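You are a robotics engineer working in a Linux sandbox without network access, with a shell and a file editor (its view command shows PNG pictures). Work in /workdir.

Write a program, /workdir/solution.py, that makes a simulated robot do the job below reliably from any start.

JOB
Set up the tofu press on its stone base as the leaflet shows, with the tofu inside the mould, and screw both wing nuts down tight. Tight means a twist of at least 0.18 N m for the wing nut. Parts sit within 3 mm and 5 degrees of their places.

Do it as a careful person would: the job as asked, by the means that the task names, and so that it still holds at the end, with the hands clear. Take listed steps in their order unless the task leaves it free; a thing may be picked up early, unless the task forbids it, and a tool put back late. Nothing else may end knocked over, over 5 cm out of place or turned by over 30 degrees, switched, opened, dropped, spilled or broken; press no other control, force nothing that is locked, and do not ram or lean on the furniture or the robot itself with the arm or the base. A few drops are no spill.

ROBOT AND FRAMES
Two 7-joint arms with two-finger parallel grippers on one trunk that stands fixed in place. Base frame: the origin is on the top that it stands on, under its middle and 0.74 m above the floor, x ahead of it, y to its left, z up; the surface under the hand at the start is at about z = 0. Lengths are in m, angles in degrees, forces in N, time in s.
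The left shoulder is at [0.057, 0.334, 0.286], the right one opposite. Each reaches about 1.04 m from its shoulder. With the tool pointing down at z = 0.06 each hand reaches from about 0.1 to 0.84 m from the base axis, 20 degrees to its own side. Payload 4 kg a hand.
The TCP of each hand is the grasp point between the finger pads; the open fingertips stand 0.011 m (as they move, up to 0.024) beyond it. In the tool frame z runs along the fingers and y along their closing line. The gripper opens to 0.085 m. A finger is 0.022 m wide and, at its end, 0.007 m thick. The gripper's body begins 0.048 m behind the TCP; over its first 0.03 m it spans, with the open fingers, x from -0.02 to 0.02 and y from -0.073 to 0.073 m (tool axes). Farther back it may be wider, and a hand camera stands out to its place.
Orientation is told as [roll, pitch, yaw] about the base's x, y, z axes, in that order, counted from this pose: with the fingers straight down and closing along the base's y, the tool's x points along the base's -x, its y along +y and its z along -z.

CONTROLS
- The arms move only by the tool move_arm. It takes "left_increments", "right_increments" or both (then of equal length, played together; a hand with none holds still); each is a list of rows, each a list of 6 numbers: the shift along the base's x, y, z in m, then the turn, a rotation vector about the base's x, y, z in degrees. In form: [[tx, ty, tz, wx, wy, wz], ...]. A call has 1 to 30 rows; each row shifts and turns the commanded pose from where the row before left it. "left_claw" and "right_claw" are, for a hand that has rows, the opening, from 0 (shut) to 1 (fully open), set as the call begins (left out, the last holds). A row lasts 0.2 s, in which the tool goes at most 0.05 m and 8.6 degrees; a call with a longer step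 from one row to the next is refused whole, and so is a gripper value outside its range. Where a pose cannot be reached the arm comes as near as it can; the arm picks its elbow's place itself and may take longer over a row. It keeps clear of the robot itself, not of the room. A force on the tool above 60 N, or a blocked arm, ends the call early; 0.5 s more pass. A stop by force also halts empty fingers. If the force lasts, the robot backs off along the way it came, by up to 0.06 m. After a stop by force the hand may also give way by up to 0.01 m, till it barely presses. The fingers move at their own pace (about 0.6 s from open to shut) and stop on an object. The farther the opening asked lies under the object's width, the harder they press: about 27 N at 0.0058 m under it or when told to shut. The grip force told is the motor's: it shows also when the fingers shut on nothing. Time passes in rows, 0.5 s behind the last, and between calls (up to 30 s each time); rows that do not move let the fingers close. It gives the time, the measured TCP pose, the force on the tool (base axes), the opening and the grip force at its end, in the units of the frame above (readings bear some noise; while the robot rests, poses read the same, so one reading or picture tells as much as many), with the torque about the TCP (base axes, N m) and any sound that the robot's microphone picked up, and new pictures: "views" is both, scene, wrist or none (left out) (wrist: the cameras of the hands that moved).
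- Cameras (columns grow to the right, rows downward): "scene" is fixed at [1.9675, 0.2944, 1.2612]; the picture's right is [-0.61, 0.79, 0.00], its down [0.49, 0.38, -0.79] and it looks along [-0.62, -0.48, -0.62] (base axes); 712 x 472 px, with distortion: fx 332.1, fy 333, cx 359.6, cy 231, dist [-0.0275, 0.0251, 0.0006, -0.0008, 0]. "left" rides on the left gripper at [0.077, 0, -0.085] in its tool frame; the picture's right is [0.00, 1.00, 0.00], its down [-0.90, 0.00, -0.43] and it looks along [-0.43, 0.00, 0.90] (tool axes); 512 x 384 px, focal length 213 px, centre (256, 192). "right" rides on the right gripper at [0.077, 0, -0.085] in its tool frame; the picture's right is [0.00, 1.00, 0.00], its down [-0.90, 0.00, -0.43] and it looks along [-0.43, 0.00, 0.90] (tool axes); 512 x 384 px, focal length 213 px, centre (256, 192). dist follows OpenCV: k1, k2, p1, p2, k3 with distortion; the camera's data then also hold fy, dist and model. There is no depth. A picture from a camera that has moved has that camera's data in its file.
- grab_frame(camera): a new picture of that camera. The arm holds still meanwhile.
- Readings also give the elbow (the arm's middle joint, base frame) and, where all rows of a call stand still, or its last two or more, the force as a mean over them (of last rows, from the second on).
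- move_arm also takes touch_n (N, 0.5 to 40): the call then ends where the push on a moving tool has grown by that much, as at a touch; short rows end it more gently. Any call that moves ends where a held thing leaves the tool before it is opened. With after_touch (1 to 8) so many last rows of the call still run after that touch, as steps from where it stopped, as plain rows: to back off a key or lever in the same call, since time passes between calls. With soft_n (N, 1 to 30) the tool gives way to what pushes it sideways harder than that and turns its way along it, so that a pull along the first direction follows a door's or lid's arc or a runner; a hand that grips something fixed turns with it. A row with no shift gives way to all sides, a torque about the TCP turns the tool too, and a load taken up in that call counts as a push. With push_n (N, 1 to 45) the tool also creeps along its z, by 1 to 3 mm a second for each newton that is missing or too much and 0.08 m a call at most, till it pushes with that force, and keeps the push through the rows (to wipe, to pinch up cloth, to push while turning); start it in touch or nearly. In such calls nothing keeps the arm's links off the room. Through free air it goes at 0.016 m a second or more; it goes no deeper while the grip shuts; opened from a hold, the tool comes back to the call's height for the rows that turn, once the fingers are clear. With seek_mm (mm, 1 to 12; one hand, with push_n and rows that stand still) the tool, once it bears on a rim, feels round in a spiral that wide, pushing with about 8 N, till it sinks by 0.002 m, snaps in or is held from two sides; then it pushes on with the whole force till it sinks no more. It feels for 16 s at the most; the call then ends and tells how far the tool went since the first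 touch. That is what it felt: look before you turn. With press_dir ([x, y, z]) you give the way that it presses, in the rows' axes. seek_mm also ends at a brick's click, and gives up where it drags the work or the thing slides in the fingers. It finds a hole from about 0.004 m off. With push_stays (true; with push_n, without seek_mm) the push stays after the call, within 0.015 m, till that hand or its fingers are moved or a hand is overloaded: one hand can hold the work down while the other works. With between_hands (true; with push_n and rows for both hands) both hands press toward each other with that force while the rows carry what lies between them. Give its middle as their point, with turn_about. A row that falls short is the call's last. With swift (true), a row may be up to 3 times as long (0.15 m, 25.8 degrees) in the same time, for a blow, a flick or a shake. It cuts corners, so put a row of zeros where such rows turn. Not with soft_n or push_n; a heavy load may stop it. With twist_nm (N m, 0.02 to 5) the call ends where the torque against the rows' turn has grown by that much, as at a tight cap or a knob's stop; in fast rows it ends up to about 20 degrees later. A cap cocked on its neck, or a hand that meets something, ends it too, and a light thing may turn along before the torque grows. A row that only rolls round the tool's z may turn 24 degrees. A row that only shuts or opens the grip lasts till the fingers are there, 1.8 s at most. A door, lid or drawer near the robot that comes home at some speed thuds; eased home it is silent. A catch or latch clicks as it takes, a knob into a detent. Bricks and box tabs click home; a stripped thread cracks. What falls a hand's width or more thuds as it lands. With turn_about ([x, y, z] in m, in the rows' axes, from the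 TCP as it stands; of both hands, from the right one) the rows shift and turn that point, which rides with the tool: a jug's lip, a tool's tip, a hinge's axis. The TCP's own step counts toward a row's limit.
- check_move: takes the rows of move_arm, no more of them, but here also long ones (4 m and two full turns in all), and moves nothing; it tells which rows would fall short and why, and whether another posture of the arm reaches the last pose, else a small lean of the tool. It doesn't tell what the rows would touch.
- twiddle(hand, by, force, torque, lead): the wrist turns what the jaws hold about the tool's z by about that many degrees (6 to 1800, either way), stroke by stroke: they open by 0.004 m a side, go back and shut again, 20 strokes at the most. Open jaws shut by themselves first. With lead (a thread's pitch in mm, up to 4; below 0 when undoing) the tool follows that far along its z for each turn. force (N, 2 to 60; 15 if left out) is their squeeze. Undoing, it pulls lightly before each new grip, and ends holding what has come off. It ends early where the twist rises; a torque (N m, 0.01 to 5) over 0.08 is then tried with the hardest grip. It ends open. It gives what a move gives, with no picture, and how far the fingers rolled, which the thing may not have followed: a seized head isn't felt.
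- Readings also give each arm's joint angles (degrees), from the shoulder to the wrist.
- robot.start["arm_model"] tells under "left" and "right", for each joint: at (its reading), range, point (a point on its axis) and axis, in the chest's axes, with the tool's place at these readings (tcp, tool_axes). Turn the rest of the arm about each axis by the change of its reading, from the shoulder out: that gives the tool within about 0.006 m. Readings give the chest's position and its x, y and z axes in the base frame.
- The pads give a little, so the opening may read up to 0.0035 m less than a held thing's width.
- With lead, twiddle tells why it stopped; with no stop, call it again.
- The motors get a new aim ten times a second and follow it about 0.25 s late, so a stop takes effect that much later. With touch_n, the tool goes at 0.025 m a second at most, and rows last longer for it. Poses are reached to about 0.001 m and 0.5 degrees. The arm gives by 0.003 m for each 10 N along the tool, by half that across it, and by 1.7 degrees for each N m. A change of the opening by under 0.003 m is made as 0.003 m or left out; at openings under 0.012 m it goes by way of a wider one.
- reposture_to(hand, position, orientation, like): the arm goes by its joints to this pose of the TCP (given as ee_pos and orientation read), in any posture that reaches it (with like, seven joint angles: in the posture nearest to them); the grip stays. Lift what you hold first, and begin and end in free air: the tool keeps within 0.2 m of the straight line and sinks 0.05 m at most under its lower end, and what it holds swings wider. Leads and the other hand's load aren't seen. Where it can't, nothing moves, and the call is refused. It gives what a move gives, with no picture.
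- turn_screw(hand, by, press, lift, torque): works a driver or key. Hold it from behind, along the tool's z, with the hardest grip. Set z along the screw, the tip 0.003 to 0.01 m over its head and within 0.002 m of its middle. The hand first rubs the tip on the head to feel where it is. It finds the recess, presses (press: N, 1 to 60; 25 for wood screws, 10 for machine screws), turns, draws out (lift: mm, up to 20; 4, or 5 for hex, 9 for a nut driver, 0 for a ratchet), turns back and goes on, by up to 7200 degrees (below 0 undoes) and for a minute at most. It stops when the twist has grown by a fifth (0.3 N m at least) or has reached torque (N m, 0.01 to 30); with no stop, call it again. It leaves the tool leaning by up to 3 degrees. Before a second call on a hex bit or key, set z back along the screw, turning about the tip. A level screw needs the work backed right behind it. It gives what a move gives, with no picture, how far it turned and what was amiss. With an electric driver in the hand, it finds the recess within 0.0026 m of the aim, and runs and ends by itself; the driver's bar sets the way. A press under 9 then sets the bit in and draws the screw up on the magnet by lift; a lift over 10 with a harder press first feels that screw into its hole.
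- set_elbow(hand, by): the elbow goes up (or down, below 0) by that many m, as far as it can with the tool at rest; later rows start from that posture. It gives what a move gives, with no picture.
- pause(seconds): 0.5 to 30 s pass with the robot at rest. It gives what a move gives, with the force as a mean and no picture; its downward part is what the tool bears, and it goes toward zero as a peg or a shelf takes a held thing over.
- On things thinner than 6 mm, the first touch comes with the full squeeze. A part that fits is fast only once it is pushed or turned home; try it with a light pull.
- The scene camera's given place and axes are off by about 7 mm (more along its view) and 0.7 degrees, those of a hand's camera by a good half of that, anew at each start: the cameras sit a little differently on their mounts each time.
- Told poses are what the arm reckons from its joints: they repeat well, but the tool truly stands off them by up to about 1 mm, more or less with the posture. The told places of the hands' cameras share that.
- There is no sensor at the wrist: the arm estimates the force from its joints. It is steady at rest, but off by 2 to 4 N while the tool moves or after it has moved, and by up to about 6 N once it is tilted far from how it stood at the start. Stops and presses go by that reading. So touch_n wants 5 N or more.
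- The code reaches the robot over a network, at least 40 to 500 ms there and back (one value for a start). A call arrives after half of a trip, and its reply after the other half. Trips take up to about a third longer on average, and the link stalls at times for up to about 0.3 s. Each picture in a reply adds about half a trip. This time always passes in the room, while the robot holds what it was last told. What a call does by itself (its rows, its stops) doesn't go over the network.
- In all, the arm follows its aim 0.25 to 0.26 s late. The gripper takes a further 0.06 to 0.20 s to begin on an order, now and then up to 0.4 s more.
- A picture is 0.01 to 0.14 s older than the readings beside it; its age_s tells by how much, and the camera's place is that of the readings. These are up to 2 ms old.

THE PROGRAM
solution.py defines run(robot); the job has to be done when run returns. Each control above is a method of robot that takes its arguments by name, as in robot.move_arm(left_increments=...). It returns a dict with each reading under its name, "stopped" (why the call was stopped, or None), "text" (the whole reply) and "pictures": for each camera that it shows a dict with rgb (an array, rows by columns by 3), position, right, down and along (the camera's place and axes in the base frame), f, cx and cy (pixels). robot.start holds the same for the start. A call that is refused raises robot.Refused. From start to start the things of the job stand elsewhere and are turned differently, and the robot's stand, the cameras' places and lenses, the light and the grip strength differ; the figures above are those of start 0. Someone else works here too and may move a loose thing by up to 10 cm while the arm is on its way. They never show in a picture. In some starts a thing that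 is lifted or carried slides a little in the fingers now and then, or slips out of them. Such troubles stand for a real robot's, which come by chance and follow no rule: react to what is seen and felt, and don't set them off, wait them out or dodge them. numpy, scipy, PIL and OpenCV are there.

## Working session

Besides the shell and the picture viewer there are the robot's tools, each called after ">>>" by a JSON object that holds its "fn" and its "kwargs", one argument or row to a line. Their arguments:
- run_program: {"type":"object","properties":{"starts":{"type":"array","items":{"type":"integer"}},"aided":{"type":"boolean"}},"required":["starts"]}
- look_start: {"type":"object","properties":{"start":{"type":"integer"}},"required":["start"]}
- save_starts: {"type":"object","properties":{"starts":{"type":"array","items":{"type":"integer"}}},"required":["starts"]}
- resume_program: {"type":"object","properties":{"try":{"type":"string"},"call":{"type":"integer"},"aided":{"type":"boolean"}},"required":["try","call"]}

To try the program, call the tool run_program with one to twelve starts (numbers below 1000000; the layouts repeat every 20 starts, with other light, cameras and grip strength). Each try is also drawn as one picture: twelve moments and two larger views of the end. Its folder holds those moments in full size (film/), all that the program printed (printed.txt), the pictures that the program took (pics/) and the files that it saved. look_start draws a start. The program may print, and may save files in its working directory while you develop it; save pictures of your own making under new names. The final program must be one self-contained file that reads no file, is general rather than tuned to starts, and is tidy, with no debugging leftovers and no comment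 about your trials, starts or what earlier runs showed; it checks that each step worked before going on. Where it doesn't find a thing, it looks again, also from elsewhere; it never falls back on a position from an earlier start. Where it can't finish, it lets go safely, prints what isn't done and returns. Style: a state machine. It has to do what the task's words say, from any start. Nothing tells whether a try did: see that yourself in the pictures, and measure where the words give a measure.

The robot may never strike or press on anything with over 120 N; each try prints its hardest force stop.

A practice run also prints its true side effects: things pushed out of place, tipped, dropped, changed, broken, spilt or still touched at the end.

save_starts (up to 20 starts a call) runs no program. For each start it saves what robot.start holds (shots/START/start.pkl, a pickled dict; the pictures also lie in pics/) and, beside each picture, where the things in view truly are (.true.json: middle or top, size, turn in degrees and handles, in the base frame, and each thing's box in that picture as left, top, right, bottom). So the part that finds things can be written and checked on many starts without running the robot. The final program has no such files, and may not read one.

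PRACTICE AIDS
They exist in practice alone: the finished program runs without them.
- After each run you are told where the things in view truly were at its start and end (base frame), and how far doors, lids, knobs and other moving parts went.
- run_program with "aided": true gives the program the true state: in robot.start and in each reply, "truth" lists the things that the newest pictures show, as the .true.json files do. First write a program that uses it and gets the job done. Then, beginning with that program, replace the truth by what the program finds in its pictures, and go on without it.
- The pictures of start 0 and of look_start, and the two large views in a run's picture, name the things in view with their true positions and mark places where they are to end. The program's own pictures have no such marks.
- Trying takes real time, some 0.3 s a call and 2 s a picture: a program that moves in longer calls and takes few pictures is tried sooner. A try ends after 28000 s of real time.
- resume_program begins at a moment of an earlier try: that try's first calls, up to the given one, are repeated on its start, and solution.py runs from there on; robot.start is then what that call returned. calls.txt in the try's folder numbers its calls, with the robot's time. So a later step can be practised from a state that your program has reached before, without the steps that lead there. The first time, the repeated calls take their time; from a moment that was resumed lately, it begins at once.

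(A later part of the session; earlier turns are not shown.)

View /workdir/v/a.png

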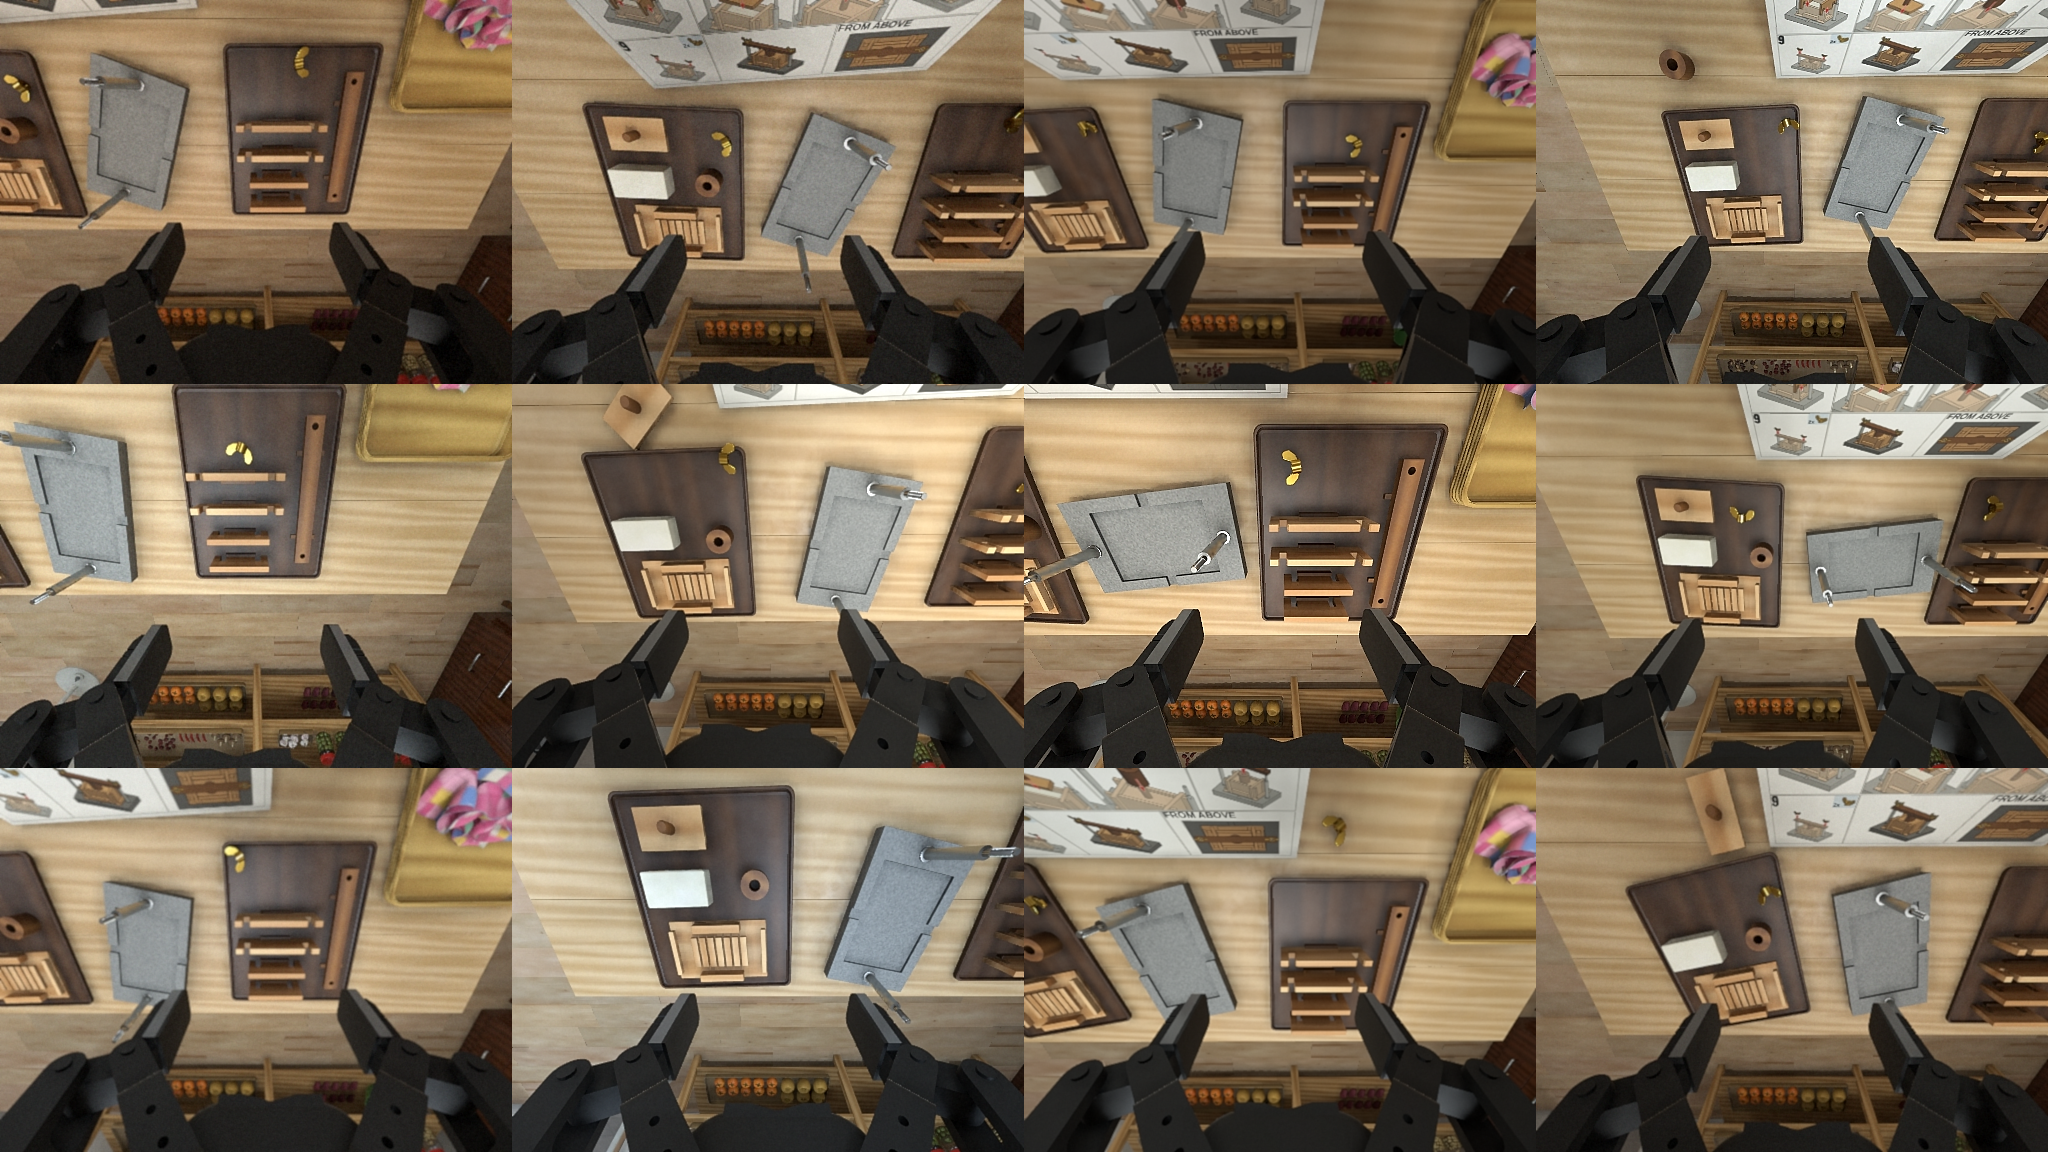

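```bash
cd /workdir && cat > dev/lay.py <<'E'
import json,glob,numpy as np
def things(k):
    out={}
    for c in ('scene','left','right'):
        for t in json.load(open(f'/workdir/shots/{k}/pics/000_{c}.true.json'))['things']:
            out[t['name'],tuple(t['centre'])]=t
    return list(out.values())
if __name__=='__main__':
  for k in range(20):
    T=things(k); s=f'{k:2d}'
    lf=[t for t in T if 'leaflet' in t['name']][0]
    def rel(t,o):
        a=np.radians(o['yaw']); d=np.array(t['centre'][:2])-o['centre'][:2]
        return np.array([d[0]*np.cos(a)+d[1]*np.sin(a),-d[0]*np.sin(a)+d[1]*np.cos(a)])*1000
    for t in T:
        if t['name']=='wing nut':
            tr=[o for o in T if o['name']==('tofu tray' if t['centre'][1]<0 else 'mould board tray')][0]
            r=rel(t,tr); s+=f" | nut edge {130-abs(r[0]):4.0f} {160-abs(r[1]):4.0f} yaw {(t['yaw']-tr['yaw'])%360:3.0f} z {t['foot_top_z']} lf {rel(t,lf).round()}"
    print(s,lf['size'],lf['centre'],lf['yaw'])
E
python dev/lay.py; python - <<'E'
import pickle,numpy as np,cv2,sys
sys.path.insert(0,'/workdir/dev')
L=pickle.load(open('/workdir/runs/004_start0/log.pkl','rb'))
ims=[L[i][2]['rgb'][:,:,::-1] for i in (1,3,8,9,13,17,21,24,25,26,22,6)]
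cv2.imwrite('/workdir/v/a.png',np.vstack([np.hstack(ims[i:i+4]) for i in (0,4,8)]))
E
```

```text
 0 | nut edge   33   57 yaw 297 z [0.005, 0.023] lf [-110. -189.] | nut edge  129   28 yaw 100 z [-0.002, 0.029] lf [ 370. -178.] [0.42, 0.193, 0.265] [0.184, -0.015, 0.133] 93.0
 1 | nut edge   22   36 yaw  15 z [-0.002, 0.029] lf [-191. -177.] | nut edge  125   77 yaw 294 z [0.005, 0.023] lf [ 299. -214.] [0.42, 0.193, 0.265] [0.233, 0.017, 0.133] 91.0
 2 | nut edge   28   17 yaw  86 z [-0.002, 0.029] lf [-204. -164.] | nut edge  100   88 yaw 337 z [0.005, 0.023] lf [ 290. -222.] [0.42, 0.193, 0.265] [0.186, 0.041, 0.133] 91.0
 3 | nut edge   77   58 yaw 172 z [0.005, 0.023] lf [-243. -187.] | nut edge   53   51 yaw 280 z [0.005, 0.023] lf [ 218. -176.] [0.42, 0.193, 0.265] [0.24, 0.02, 0.133] 90.0
 4 | nut edge  101  -71 yaw 181 z [0.0, 0.018] lf [-304.  -58.] | nut edge   25   25 yaw 299 z [-0.002, 0.029] lf [ 151. -164.] [0.42, 0.193, 0.265] [0.184, 0.001, 0.133] 93.0
 5 | nut edge   29   61 yaw  15 z [-0.002, 0.029] lf [-217. -167.] | nut edge  101  -67 yaw 310 z [0.0, 0.018] lf [266. -58.] [0.42, 0.193, 0.265] [0.24, 0.02, 0.133] 90.0
 6 | nut edge   90   19 yaw  70 z [-0.002, 0.029] lf [-255. -151.] | nut edge   32   68 yaw 241 z [0.005, 0.023] lf [ 207. -180.] [0.42, 0.193, 0.265] [0.199, -0.037, 0.133] 89.0
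 7 | nut edge   25   19 yaw   6 z [-0.002, 0.029] lf [-173. -139.] | nut edge   26   71 yaw 129 z [0.005, 0.023] lf [ 226. -192.] [0.42, 0.193, 0.265] [0.248, -0.018, 0.133] 91.0
 8 | nut edge  126  -42 yaw 213 z [0.0, 0.018] lf [-264.  -99.] | nut edge   61   31 yaw  86 z [0.005, 0.023] lf [ 220. -151.] [0.42, 0.193, 0.265] [0.241, -0.071, 0.133] 89.0
 9 | nut edge  126  -62 yaw 340 z [0.0, 0.018] lf [-302.  -94.] | nut edge  119   25 yaw 280 z [-0.002, 0.029] lf [ 318. -140.] [0.42, 0.193, 0.265] [0.189, 0.013, 0.133] 88.0
10 | nut edge   77  -67 yaw  85 z [0.0, 0.018] lf [-358.  -65.] | nut edge   90   73 yaw 296 z [0.005, 0.023] lf [ 315. -191.] [0.42, 0.193, 0.265] [0.242, 0.043, 0.133] 89.0
11 | nut edge   58   17 yaw  95 z [-0.002, 0.029] lf [-114. -166.] | nut edge   73   27 yaw 135 z [-0.002, 0.029] lf [ 341. -171.] [0.42, 0.193, 0.265] [0.189, -0.041, 0.133] 93.0
12 | nut edge  130  -45 yaw 335 z [0.0, 0.018] lf [-300.  -85.] | nut edge  127  -45 yaw  49 z [0.0, 0.018] lf [292. -80.] [0.42, 0.193, 0.265] [0.24, -0.03, 0.133] 90.0
13 | nut edge   96  -58 yaw 182 z [0.0, 0.018] lf [-260.  -63.] | nut edge   71   62 yaw 101 z [0.005, 0.023] lf [ 237. -183.] [0.42, 0.193, 0.265] [0.244, 0.069, 0.133] 90.0
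14 | nut edge   95   66 yaw  14 z [0.005, 0.023] lf [-273. -198.] | nut edge  107   76 yaw 276 z [0.005, 0.023] lf [ 293. -228.] [0.42, 0.193, 0.265] [0.234, -0.07, 0.133] 94.0
15 | nut edge  112  -54 yaw  53 z [0.0, 0.018] lf [-297.  -67.] | nut edge   27   33 yaw 308 z [0.005, 0.023] lf [ 195. -161.] [0.42, 0.193, 0.265] [0.192, -0.03, 0.133] 92.0
16 | nut edge   74   17 yaw  89 z [-0.002, 0.029] lf [-233. -159.] | nut edge  119   43 yaw 166 z [0.005, 0.023] lf [ 290. -156.] [0.42, 0.193, 0.265] [0.192, 0.02, 0.133] 88.0
17 | nut edge   60   47 yaw   0 z [0.005, 0.028] lf [-241. -184.] | nut edge   21   33 yaw  42 z [-0.002, 0.029] lf [ 181. -150.] [0.42, 0.193, 0.265] [0.242, 0.03, 0.133] 88.0
18 | nut edge   37   63 yaw 182 z [0.005, 0.023] lf [-237. -201.] | nut edge   65   26 yaw 147 z [0.005, 0.023] lf [ 208. -151.] [0.42, 0.193, 0.265] [0.244, 0.039, 0.133] 91.0
19 | nut edge   58   76 yaw 342 z [0.005, 0.023] lf [-240. -207.] | nut edge  105   49 yaw   0 z [0.005, 0.023] lf [ 312. -177.] [0.42, 0.193, 0.265] [0.248, 0.022, 0.133] 92.0
```

View /workdir/v/a.png

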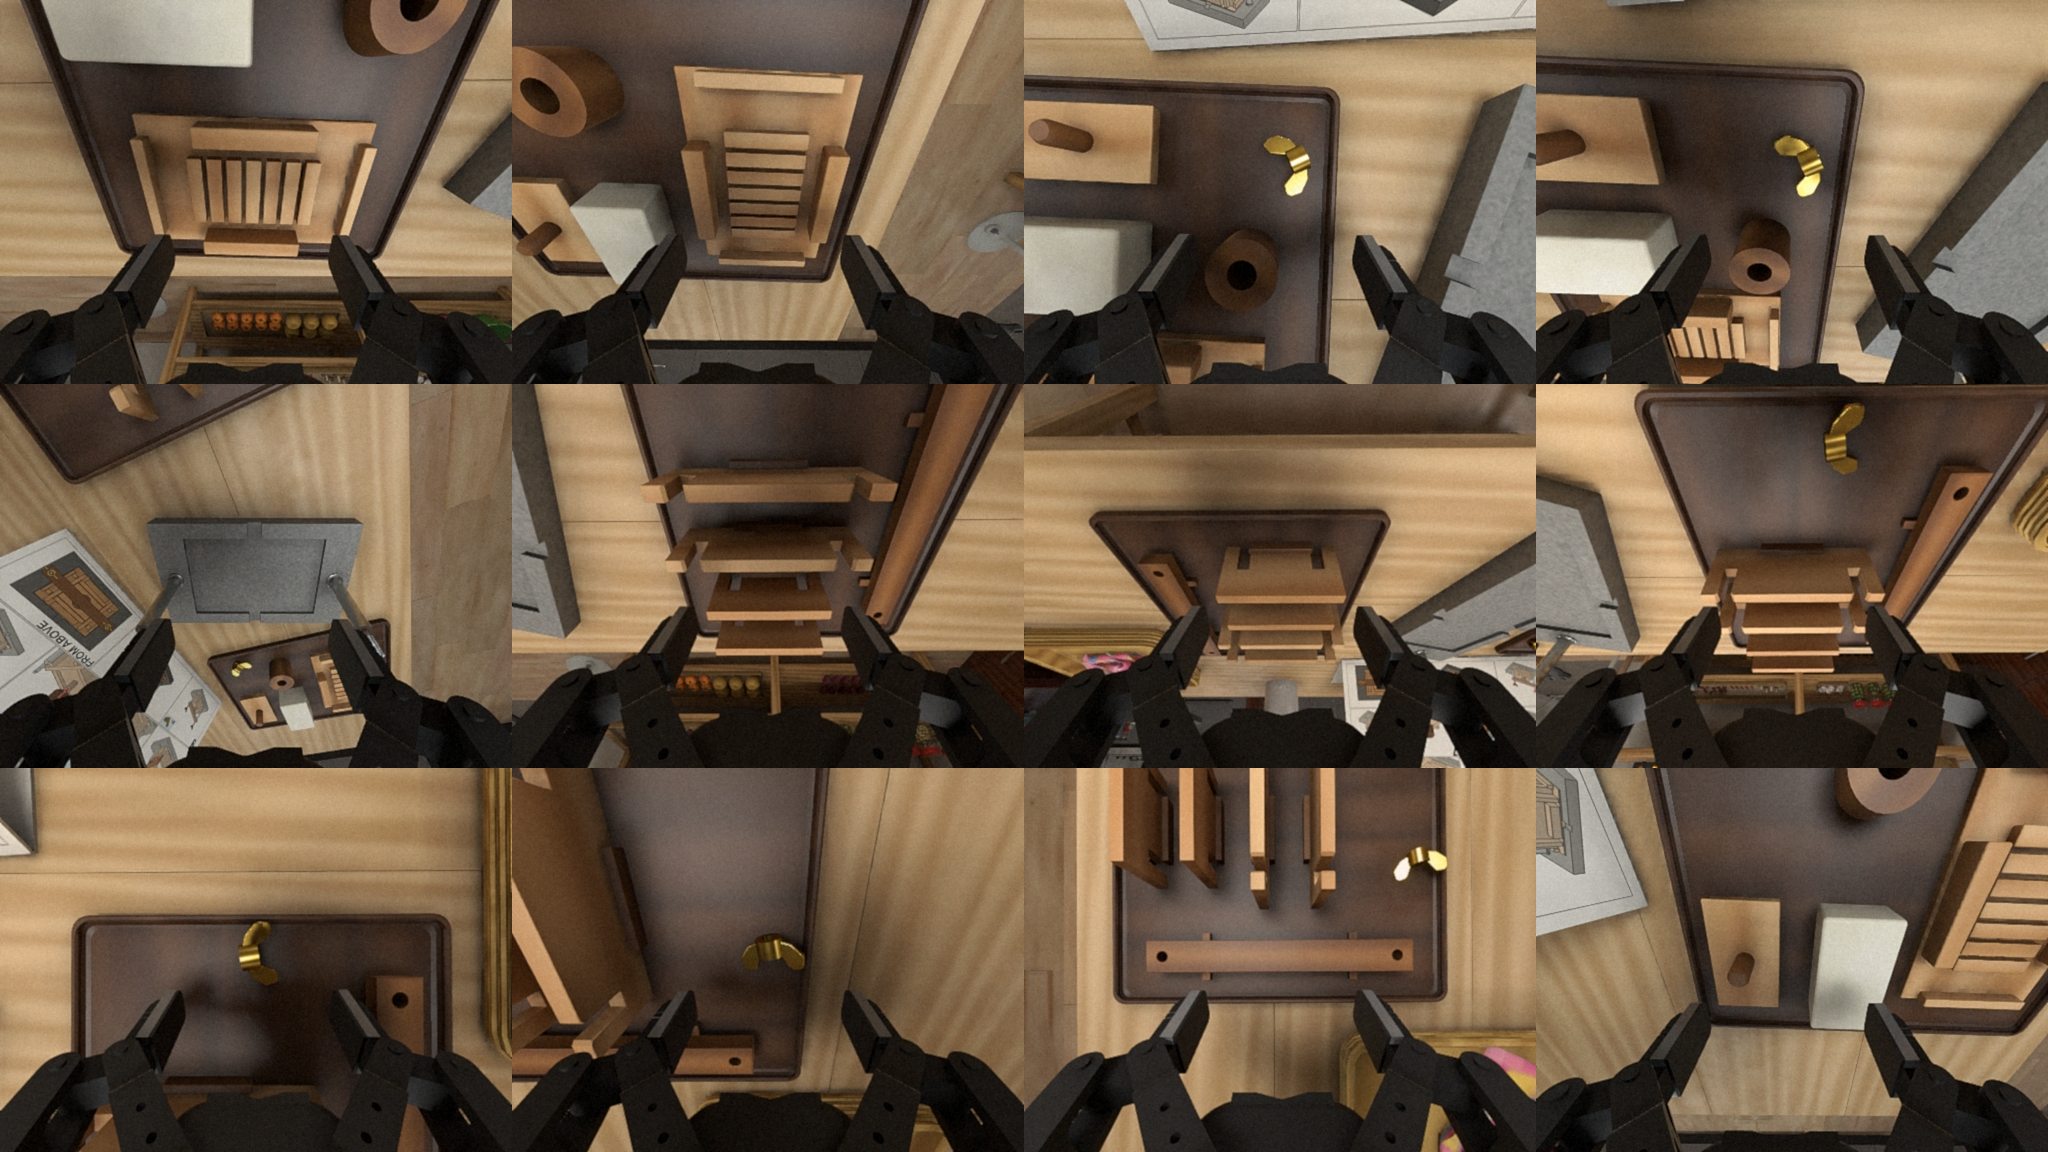

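```bash
cd /workdir && python - <<'E'
import pickle,numpy as np
np.set_printoptions(precision=4,suppress=True,linewidth=160)
s=pickle.load(open('shots/0/start.pkl','rb'))
print(s.keys())
for h in ('left','right'):
    m=s['arm_model'][h]
    print(h)
    for k,v in m.items():
        if isinstance(v,list) and isinstance(v[0],dict):
            for j in v: print('  ',j)
        else: print(k,v)
from scipy.spatial.transform import Rotation as Rot
for k in range(0,20,2):
    s=pickle.load(open(f'shots/{k}/start.pkl','rb'))
    o=[]
    for h in ('left','right'):
        p=s['pictures'][h]; R=Rot.from_euler('xyz',s[h+'_orientation'],degrees=True).as_matrix()@np.diag([-1,1,-1])
        o+=[(R.T@(np.array(p['position'])-s[h+'_ee_pos'])*1000).round(1),R.T@p['along'],p['f'],s[h+'_joint angles']]
    print(*o)
E
sed -n 1,60p runs/006_start0/printed.txt | cut -c1-330
```

```text
dict_keys(['stopped', 'text', 'time', 'left_ee_pos', 'left_orientation', 'left_ft_force', 'left_moment', 'left_grip_width', 'left_grasp_force', 'left_joint angles', 'left_elbow', 'right_ee_pos', 'right_orientation', 'right_ft_force', 'right_moment', 'right_grip_width', 'right_grasp_force', 'right_joint angles', 'right_elbow', 'chest position', 'chest axes', 'pictures', 'arm_model'])
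left
at [-38.46, 24.62, -66.17, 86.35, 22.53, 83.7, 151.72]
range [[-175.0, 175.0], [-126.0, 126.0], [-175.0, 175.0], [2.0, 145.0], [-175.0, 175.0], [-117.0, 117.0], [-175.0, 175.0]]
point [[0.06, 0.33, -0.1283], [0.0567, 0.3342, 0.0], [0.1213, 0.3937, 0.1913], [0.1874, 0.4429, 0.385], [0.3674, 0.3396, 0.3645], [0.46, 0.2896, 0.3528], [0.4599, 0.2894, 0.1853]]
axis [[0.0, 0.0, -1.0], [-0.622, 0.7831, 0.0], [0.3262, 0.2591, 0.9091], [0.3999, 0.8336, -0.3811], [0.8756, -0.4704, -0.1101], [0.4732, 0.8809, -0.0003], [-0.0005, -0.0001, -1.0]]
slides [False, False, False, False, False, False, False]
tcp [0.4598, 0.2894, 0.0433]
tool_axes [[-1.0, -0.0005, 0.0005], [-0.0005, 1.0, -0.0001], [-0.0005, -0.0001, -1.0]]
right
at [37.85, 17.34, -6.35, 87.8, 1.97, 75.0, 135.59]
range [[-175.0, 175.0], [-126.0, 126.0], [-175.0, 175.0], [2.0, 145.0], [-175.0, 175.0], [-117.0, 117.0], [-175.0, 175.0]]
point [[0.06, -0.33, -0.1283], [0.0633, -0.3342, 0.0], [0.1167, -0.3008, 0.2009], [0.1618, -0.2577, 0.4019], [0.3012, -0.1122, 0.348], [0.3741, -0.0405, 0.3206], [0.374, -0.0405, 0.1531]]
axis [[0.0, 0.0, 1.0], [-0.6136, 0.7896, 0.0], [-0.2354, -0.1829, -0.9545], [-0.6932, 0.72, 0.033], [-0.6897, -0.676, 0.2593], [-0.7, 0.7141, -0.0003], [0.0002, 0.0006, 1.0]]
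slides [False, False, False, False, False, False, False]
tcp [0.3739, -0.0406, 0.0111]
tool_axes [[-1.0, -0.0003, 0.0002], [-0.0003, 1.0, -0.0006], [-0.0002, -0.0006, -1.0]]
[ 77.    0.6 -83.6] [-0.4295 -0.0001  0.9031] 213.2 [-38.5, 24.6, -66.2, 86.3, 22.5, 83.7, 151.7] [ 76.1   1.  -84.1] [-0.4299  0.0001  0.9029] 213.2 [37.9, 17.3, -6.4, 87.8, 2.0, 75.0, 135.6]
[ 76.    0.4 -84. ] [-0.4294 -0.0005  0.9031] 213.2 [30.2, 25.6, 53.4, 78.0, -20.3, 86.3, -158.3] [ 75.8  -1.  -84.2] [-0.4287 -0.0004  0.9034] 213.2 [9.3, 23.3, -32.4, 80.7, 12.5, 79.5, 138.2]
[ 76.4  -1.  -84. ] [-0.4295 -0.0012  0.9031] 213.2 [-3.6, 11.9, -29.6, 91.7, 6.0, 78.0, 153.3] [ 78.1  -1.2 -84.1] [-0.4304 -0.0012  0.9026] 213.2 [-25.4, 32.7, -64.2, 84.8, 29.5, 80.8, 140.2]
[ 76.5  -0.9 -83.7] [-0.4304 -0.0002  0.9026] 213.2 [-4.7, 16.0, -34.4, 95.5, 9.4, 71.3, 148.2] [ 78.   -1.1 -84.4] [-0.4311 -0.      0.9023] 213.2 [-26.5, 32.3, -67.0, 81.1, 29.5, 85.6, 140.6]
[ 77.5   0.3 -84. ] [-0.4303  0.001   0.9027] 213.2 [-18.6, 28.7, -52.9, 81.8, 22.8, 80.7, 145.5] [ 76.8   1.  -84.1] [-0.4306  0.0016  0.9026] 213.2 [-26.4, 33.6, -54.9, 85.0, 27.8, 75.9, 149.2]
[ 77.1  -0.4 -83.5] [-0.4297  0.0002  0.903 ] 213.2 [-39.0, 25.0, -69.2, 82.2, 23.3, 88.4, 151.1] [ 77.9   0.3 -84.1] [-0.4297 -0.0009  0.903 ] 213.2 [-5.1, 20.3, -40.4, 94.2, 13.9, 70.5, 141.8]
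[ 76.3  -0.5 -83.7] [-0.4305  0.0007  0.9026] 213.2 [-0.7, 18.7, -35.9, 88.1, 11.1, 76.8, 143.7] [ 77.3  -1.2 -84. ] [-0.4305  0.0002  0.9027] 213.2 [-25.9, 31.7, -62.9, 85.9, 28.5, 79.7, 141.5]
[ 77.4  -0.4 -83.5] [-0.4304  0.0004  0.9026] 213.2 [1.8, 24.7, -38.1, 91.8, 16.0, 69.1, 136.7] [ 79.4   1.  -83.3] [-0.43    0.0002  0.9028] 213.2 [-38.1, 32.6, -78.1, 84.0, 31.8, 88.7, 141.3]
[ 76.    0.2 -83.8] [-0.4303 -0.0003  0.9026] 213.2 [-35.9, 26.3, -65.4, 87.3, 24.1, 81.6, 148.9] [ 76.   -1.  -84.3] [-0.4301  0.0005  0.9028] 213.2 [26.5, 12.4, -15.6, 87.6, 3.4, 80.6, 137.8]
[ 76.6   0.6 -83.9] [-0.4296 -0.0005  0.9031] 213.2 [-40.0, 27.5, -82.3, 100.1, 28.0, 77.5, 132.0] [ 76.1   0.6 -84.3] [-0.4309 -0.0002  0.9024] 213.2 [29.6, 12.8, -12.7, 84.4, 2.8, 83.1, 137.6]
{'stopped': None, 'text': 'right hand would fall short: row 3, 4 (row 3: joint 4 at its end (1 is at the shoulder); short by 0.41 m and 0.0 degrees; another posture of the arm reaches the last pose)', 'right hand would fall short': 'row 3, 4 (row 3: joint 4 at its end (1 is at the shoulder); short by 0.41 m and 0.0 degrees; anot
{'stopped': None, 'text': 'every row is in reach', 'every row is in reach': '', 'pictures': {}}
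{'stopped': None, 'text': 'right hand would fall short: row 1 (row 1: joint 7 at its end (1 is at the shoulder); short by 0.066 m and 66.0 degrees; another posture of the arm reaches the last pose)', 'right hand would fall short': 'row 1 (row 1: joint 7 at its end (1 is at the shoulder); short by 0.066 m and 66.0 degrees; anothe
go right [ 0.54 -0.48  0.1 ] err [0.9 0.7 0.8] aerr 0.42 F [-0.6, -0.3, 1.3] w 0.0605 J [-34.4, 42.7, -28.2, 90.3, 23.3, 53.3, 58.4]
go right [ 0.5015 -0.5597  0.065 ] err [-0.3 -0.4 -0.3] aerr 0.33 F [-0.2, -0.1, 0.0] w 0.0605 J [-44.1, 45.1, -26.8, 93.7, 25.7, 47.3, 66.7]
go right [ 0.54  -0.493  0.06 ] err [-0.6 -0.2 -0.4] aerr 0.32 F [1.0, 0.1, -0.9] w 0.0605 J [-20.4, 43.1, -2.5, 92.6, 2.6, 44.4, -13.5]
go right [ 0.54   -0.493   0.0274] err [0.1 0.5 0.1] aerr 0.17 F [-1.2, 0.3, -0.3] w 0.0605 J [-20.2, 46.4, -2.3, 93.4, 2.7, 40.4, -13.5]
claw right 0 0.018 27.3
claw right 0.06 0.0605 0.1
go right [ 0.54  -0.493  0.06 ] err [ 0.9  0.3 -0.1] aerr 0.17 F [-0.4, 0.6, 0.0] w 0.0605 J [-20.5, 43.2, -2.6, 92.3, 2.3, 44.7, -13.0]
go right [ 0.54  -0.493  0.06 ] err [-1.5 -0.2 -0.6] aerr 0.17 F [-0.1, 0.6, -1.5] w 0.0605 J [-34.5, 46.2, -25.7, 92.0, 25.1, 47.7, 58.5]
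go right [ 0.54   -0.493   0.0301] err [0.6 1.2 0.2] aerr 0.2 F [0.0, 1.8, 0.5] w 0.0605 J [-33.3, 49.1, -24.2, 92.5, 26.3, 44.4, 57.3]
claw right 0 0.0436 26.4
go right [ 0.54  -0.493  0.25 ] err [ 0.  -0.8 -0.1] aerr 0.36 F [0.0, 0.3, -0.8] w 0.0436 J [-37.9, 33.1, -32.6, 77.2, 17.7, 74.4, 64.9]
go right [0.5691 0.0241 0.2431] err [ 0.2 -0.9 -0.7] aerr 0.37 F [0.2, 1.1, -0.6] w 0.0436 J [22.9, 50.9, -34.9, 45.8, 26.4, 89.4, 43.0]
go right [0.5691 0.0241 0.1891] err [-0.1  1.   0.3] aerr 0.37 F [0.8, 0.6, -1.2] w 0.0436 J [20.9, 52.7, -36.2, 53.4, 28.1, 81.1, 40.2]
go right [0.5691 0.0241 0.1891] err [-0.2 -1.1  0.1] aerr 0.37 F [0.8, 1.0, -1.5] w 0.0436 J [20.7, 52.5, -36.3, 53.7, 28.1, 80.9, 40.3]
go right [0.5691 0.0241 0.1891] err [0.  0.8 0.4] aerr 0.37 F [0.8, 0.0, -1.2] w 0.0436 J [21.2, 52.6, -36.1, 53.4, 28.5, 81.1, 40.5]
go right [0.5691 0.0241 0.1891] err [0.8 0.2 0.3] aerr 0.49 F [0.8, 0.3, -1.0] w 0.0436 J [21.4, 53.0, -35.9, 52.5, 28.3, 82.0, 40.3]
[ 0.     0.    -0.014  0.     0.     0.   ] {'touch_n': 6} -> [0.5694, 0.0242, 0.1748] [-0.3, -0.4, -90.2] F [0.4, 0.5, -0.3] M [0.09, 0.32, 0.15] w 0.0436 26.5 None 95.7 {}
time: 95.7
left_ee_pos: [0.4597, 0.2893, 0.3291]
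left_orientation: [0.0, 0.0, 0.1]
left_ft_force: [0.2, -1.4, -1.2]
left_moment: [0.17, -0.05, 0.0]
left_grip_width: 0.0851
left_grasp_force: 0.1
left_joint angles: [-38.4, 24.6, -66.1, 86.3, 22.5, 83.7, 151.7]
left_elbow: [0.187, 0.4431, 0.6709]
right_ee_pos: [0.5694, 0.0242, 0.1748]
right_orientation: [-0.3, -0.4, -90.2]
right_ft_force: [0.4, 0.5, -0.3]
right_moment: [0.09, 0.32, 0.15]
right_grip_width: 0.0436
right_grasp_force: 26.5
right_joint angles: [21.2, 53.6, -35.6, 54.1, 28.5, 80.0, 39.9]
right_elbow: [0.3763, -0.214, 0.5392]
right joints allow a turn about the tool's z of: [240.0, -150.0]
chest position: [0.0002, 0.0, 0.2859]
chest axes: [[1.0, 0.0, 0.0], [0.0, 1.0, 0.0], [0.0, 0.0, 1.0]]
[ 0.0e+00  0.0e+00 -6.0e-04  0.0e+00  0.0e+00 -4.4e+01] {} -> [0.5692, 0.0237, 0.1727] [0.0, -0.4, -134.0] F [-0.8, -0.1, -1.6] M [0.28, -0.04, 0.13] w 0.0436 26.4 None 97.4 {}
[ 0.0e+00  0.0e+00 -6.0e-04  0.0e+00  0.0e+00 -4.4e+01] {} -> [0.5693, 0.0233, 0.1725] [0.0, -0.2, -178.1] F [-1.1, -1.6, -1.8] M [-0.22, 0.03, 0.3] w 0.0436 27.0 None 98.9 {}
[ 0.0e+00  0.0e+00 -6.0e-04  0.0e+00  0.0e+00 -4.4e+01] {} -> [0.5692, 0.0229, 0.1725] [-0.1, -0.1, 137.9] F [-3.3, -2.5, 1.3] M [-0.2, 0.05, 0.15] w 0.0436 27.0 None 100.3 {}
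[ 0.0e+00  0.0e+00 -6.0e-04  0.0e+00  0.0e+00 -4.4e+01] {} -> [0.5689, 0.0228, 0.1724] [0.0, 0.0, 94.0] F [-1.9, -3.1, 1.7] M [0.01, 0.1, 0.09] w 0.0436 26.5 None 101.8 {}
time: 101.8
left_ee_pos: [0.4597, 0.2893, 0.3291]
left_orientation: [0.0, 0.0, 0.1]
left_ft_force: [0.1, -1.5, -1.2]
left_moment: [0.18, -0.04, -0.01]
left_grip_width: 0.0851
left_grasp_force: 0.0
left_joint angles: [-38.4, 24.6, -66.1, 86.3, 22.5, 83.7, 151.7]
left_elbow: [0.187, 0.4431, 0.6709]
right_ee_pos: [0.5689, 0.0228, 0.1724]
right_orientation: [0.0, 0.0, 94.0]
right_ft_force: [-1.9, -3.1, 1.7]
right_moment: [0.01, 0.1, 0.09]
right_grip_width: 0.0436
right_grasp_force: 26.5
right_joint angles: [35.8, 48.6, 2.8, 56.6, -2.1, 74.9, -119.4]
```

```bash
cd /workdir && sed -n 1,16p runs/005_start0/printed.txt | cut -c1-260; cat runs/007_start0/printed.txt | cut -c1-700; python - <<'E'
import pickle,numpy as np
from scipy.spatial.transform import Rotation as Rot
np.set_printoptions(precision=2,suppress=True,linewidth=160)
L=pickle.load(open('/workdir/runs/004_start0/log.pkl','rb'))
C=np.c_[[0,1,0],[-0.9028,0,-0.43],[-0.43,0,0.9028]]
for tag,h,p,t,s in L:
    Rc=np.c_[p['right'],p['down'],p['along']]; R=Rc@C.T
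    Rt=Rot.from_euler('xyz',s[h+'_orientation'],degrees=True).as_matrix()@np.diag([-1,1,-1])
    print(h,(np.array(p['position'])-R@[.077,0,-.085]-s[h+'_ee_pos'])*1000,Rot.from_matrix(R@Rt.T).as_rotvec(degrees=True),s[h+'_orientation'])
E
```

```text
go right [ 0.45 -0.5   0.12] err [-1.2 -1.1 -0.5] aerr 0.1 F [1.1, 1.7, 0.8] w 0.0851 J [-51.7, 36.2, -41.4, 105.2, 30.4, 50.3, 175.6]
[0 0 0 0 0 0] {} -> [0.4487, -0.5007, 0.1198] [0.0, 0.0, 0.1] F [1.0, 1.7, 0.8] M [-0.2, 0.32, 0.08] w 0.0851 0.1 None 4.4
[0 0 0 0 0 0] {} -> [0.4487, -0.5007, 0.1198] [0.0, 0.0, 0.1] F [0.9, 1.6, 0.8] M [-0.19, 0.31, 0.08] w 0.0851 0.1 None 5.7
[0.0003 0.     0.     0.     0.     0.    ] {} -> [0.4495, -0.5014, 0.1205] [0.0, 0.0, 0.1] F [0.4, 1.4, 0.8] M [-0.18, 0.19, 0.02] w 0.0851 0.1 None 6.5
[0.0003 0.     0.     0.     0.     0.    ] {} -> [0.4499, -0.501, 0.1201] [0.0, 0.0, 0.1] F [-0.4, 0.8, -0.1] M [-0.17, 0.08, 0.06] w 0.0851 0.1 None 7.4
[0.0003 0.     0.     0.     0.     0.    ] {} -> [0.45, -0.5007, 0.1199] [0.0, 0.0, 0.0] F [-0.6, 1.1, -0.2] M [-0.24, 0.01, 0.02] w 0.0851 0.1 None 8.2
[0.0003 0.     0.     0.     0.     0.    ] {} -> [0.4499, -0.5007, 0.12] [0.0, 0.1, 0.0] F [-0.9, 0.6, -0.5] M [-0.16, -0.16, 0.02] w 0.0851 0.0 None 9.1
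[-0.0003  0.      0.      0.      0.      0.2   ] {} -> [0.45, -0.5009, 0.1197] [0.0, 0.0, 0.1] F [-0.7, 0.7, -0.3] M [-0.16, -0.12, -0.01] w 0.0851 0.1 None 9.9
[-0.0003  0.      0.      0.      0.      0.2   ] {} -> [0.4498, -0.5011, 0.1201] [0.0, 0.0, 0.6] F [-0.7, 0.6, -1.1] M [-0.18, 0.07, 0.02] w 0.0851 0.0 None 10.8
[-0.0003  0.      0.      0.      0.      0.2   ] {} -> [0.4497, -0.501, 0.1198] [0.0, 0.0, 0.6] F [-0.5, 0.4, -0.6] M [-0.19, 0.04, 0.0] w 0.0851 0.0 None 11.7
[-0.0003  0.      0.      0.      0.      0.2   ] {} -> [0.4494, -0.5006, 0.12] [0.0, 0.0, 0.6] F [-0.1, 0.7, 0.5] M [-0.08, 0.01, 0.07] w 0.0851 0.1 None 12.5
[ 0.      0.0005  0.      0.      0.     -0.2   ] {} -> [0.4494, -0.5008, 0.1202] [0.0, 0.0, 0.6] F [-0.1, 0.8, 0.5] M [-0.08, 0.01, 0.07] w 0.0851 0.0 None 13.4
[ 0.      0.0005  0.      0.      0.     -0.2   ] {} -> [0.4494, -0.4995, 0.1198] [0.0, 0.0, 0.6] F [-0.6, 1.1, -0.2] M [-0.06, -0.07, 0.06] w 0.0851 0.1 None 14.2
[ 0.      0.0005  0.      0.      0.     -0.2   ] {} -> [0.4487, -0.4991, 0.1196] [0.0, 0.0, 0.0] F [0.2, 0.4, 0.0] M [0.0, 0.02, -0.05] w 0.0851 0.1 None 15.1
claw right 0.06 0.0601 0.1
claw right 0.044 0.044 0.0
[0.5689, 0.023, 0.1704] [-0.4, 0.5, 93.7] F [0.7, 0.6, -0.6] M [-0.06, 0.1, 0.04] w 0.0645 None 163.4 ['fingers rolled: 720.0', 'strokes: 5']
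[([0.569, 0.023, 0.151], -176.0, [0.139, 0.162])]
[0.5691, 0.0234, 0.1685] [-0.4, 0.0, 44.3] F [-0.7, 2.1, 0.9] M [-0.29, 0.03, 0.0] w 0.0645 None 225.3 ['fingers rolled: 770.0', 'strokes: 5']
[([0.569, 0.023, 0.148], 135.0, [0.136, 0.159])]
[0.5687, 0.0237, 0.1635] [0.5, 0.8, 128.8] F [0.4, 1.1, 1.4] M [-0.02, 0.22, 0.37] w 0.0172 the grip shut on nothing 283.1 ['fingers rolled: 501.0', 'strokes: 4', 'stopped: the grip shut on nothing']
[([0.569, 0.023, 0.146], -22.0, [0.134, 0.158])]
right [ 0.    1.04 -1.53] [-0.09  0.01  0.08] [0.1, 25.6, 0.2]
right [ 1.05  1.01 -0.53] [ 0.05 -0.01  0.03] [0.0, -4.8, -0.2]
right [ 0.47  0.99 -0.98] [-0.05 -0.01  0.07] [-0.3, 25.4, -90.1]
right [ 0.78  0.54 -0.57] [-0.01  0.01  0.08] [0.1, -9.4, -89.8]
right [ 1.04  1.12 -0.73] [0.02 0.05 0.04] [0.1, -4.7, 180.0]
right [ 0.76  0.82 -1.03] [-0.01  0.07  0.07] [0.0, 21.6, -180.0]
right [ 0.96  1.11 -0.94] [ 0.03  0.04 -0.02] [0.0, -4.5, -89.9]
right [ 0.84  0.76 -0.9 ] [ 0.04 -0.02 -0.02] [0.1, 25.4, -0.1]
right [ 0.6   1.12 -0.58] [ 0.1  -0.05  0.05] [-0.1, 25.4, 0.1]
right [ 0.32  1.47 -0.71] [-0.05 -0.08  0.04] [-0.1, 0.4, 0.1]
right [ 0.69  1.06 -0.97] [-0.03  0.01  0.15] [0.0, 0.3, -60.3]
right [ 0.48  0.76 -0.81] [0.03 0.04 0.17] [0.0, 0.4, -150.0]
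right [ 0.84  1.26 -0.76] [ 0.05 -0.13  0.02] [-0.1, 25.4, -110.1]
right [ 0.74  0.95 -1.29] [0.09 0.05 0.02] [0.1, -4.7, -110.1]
right [ 0.98  0.47 -0.95] [-0.06  0.02 -0.03] [0.2, 25.3, -19.8]
right [ 0.2   1.43 -0.5 ] [0.04 0.02 0.07] [-0.1, 0.8, -20.2]
left [-0.8   0.73 -2.14] [ 0.01 -0.05  0.11] [0.0, 25.5, -0.1]
left [-0.03  1.03 -0.98] [-0.08  0.04  0.1 ] [0.2, -9.7, -0.2]
left [-0.09  0.38 -1.54] [ 0.04 -0.04 -0.04] [-0.1, 25.5, 90.4]
left [-0.55  0.91 -1.41] [-0.01  0.06  0.01] [0.0, -4.5, 89.9]
left [-1.04  0.49 -1.19] [ 0.05  0.01 -0.11] [0.3, -9.7, 180.0]
left [-0.86  0.59 -1.69] [-0.02  0.07  0.01] [-0.1, -24.5, 179.9]
left [-0.46  0.79 -1.31] [-0.01 -0.03  0.05] [0.0, 25.4, 89.8]
left [-0.36  1.15 -1.46] [ 0.06 -0.03  0.07] [-0.2, -4.6, 90.2]
left [-0.07  0.69 -1.02] [ 0.09  0.   -0.1 ] [0.2, -19.9, 0.0]
left [-0.34  0.94 -1.64] [ 0.1  -0.07  0.09] [-0.7, 25.7, -0.3]
left [-1.29  0.8  -1.56] [ 0.1  -0.03 -0.  ] [0.3, 0.3, 90.3]
```

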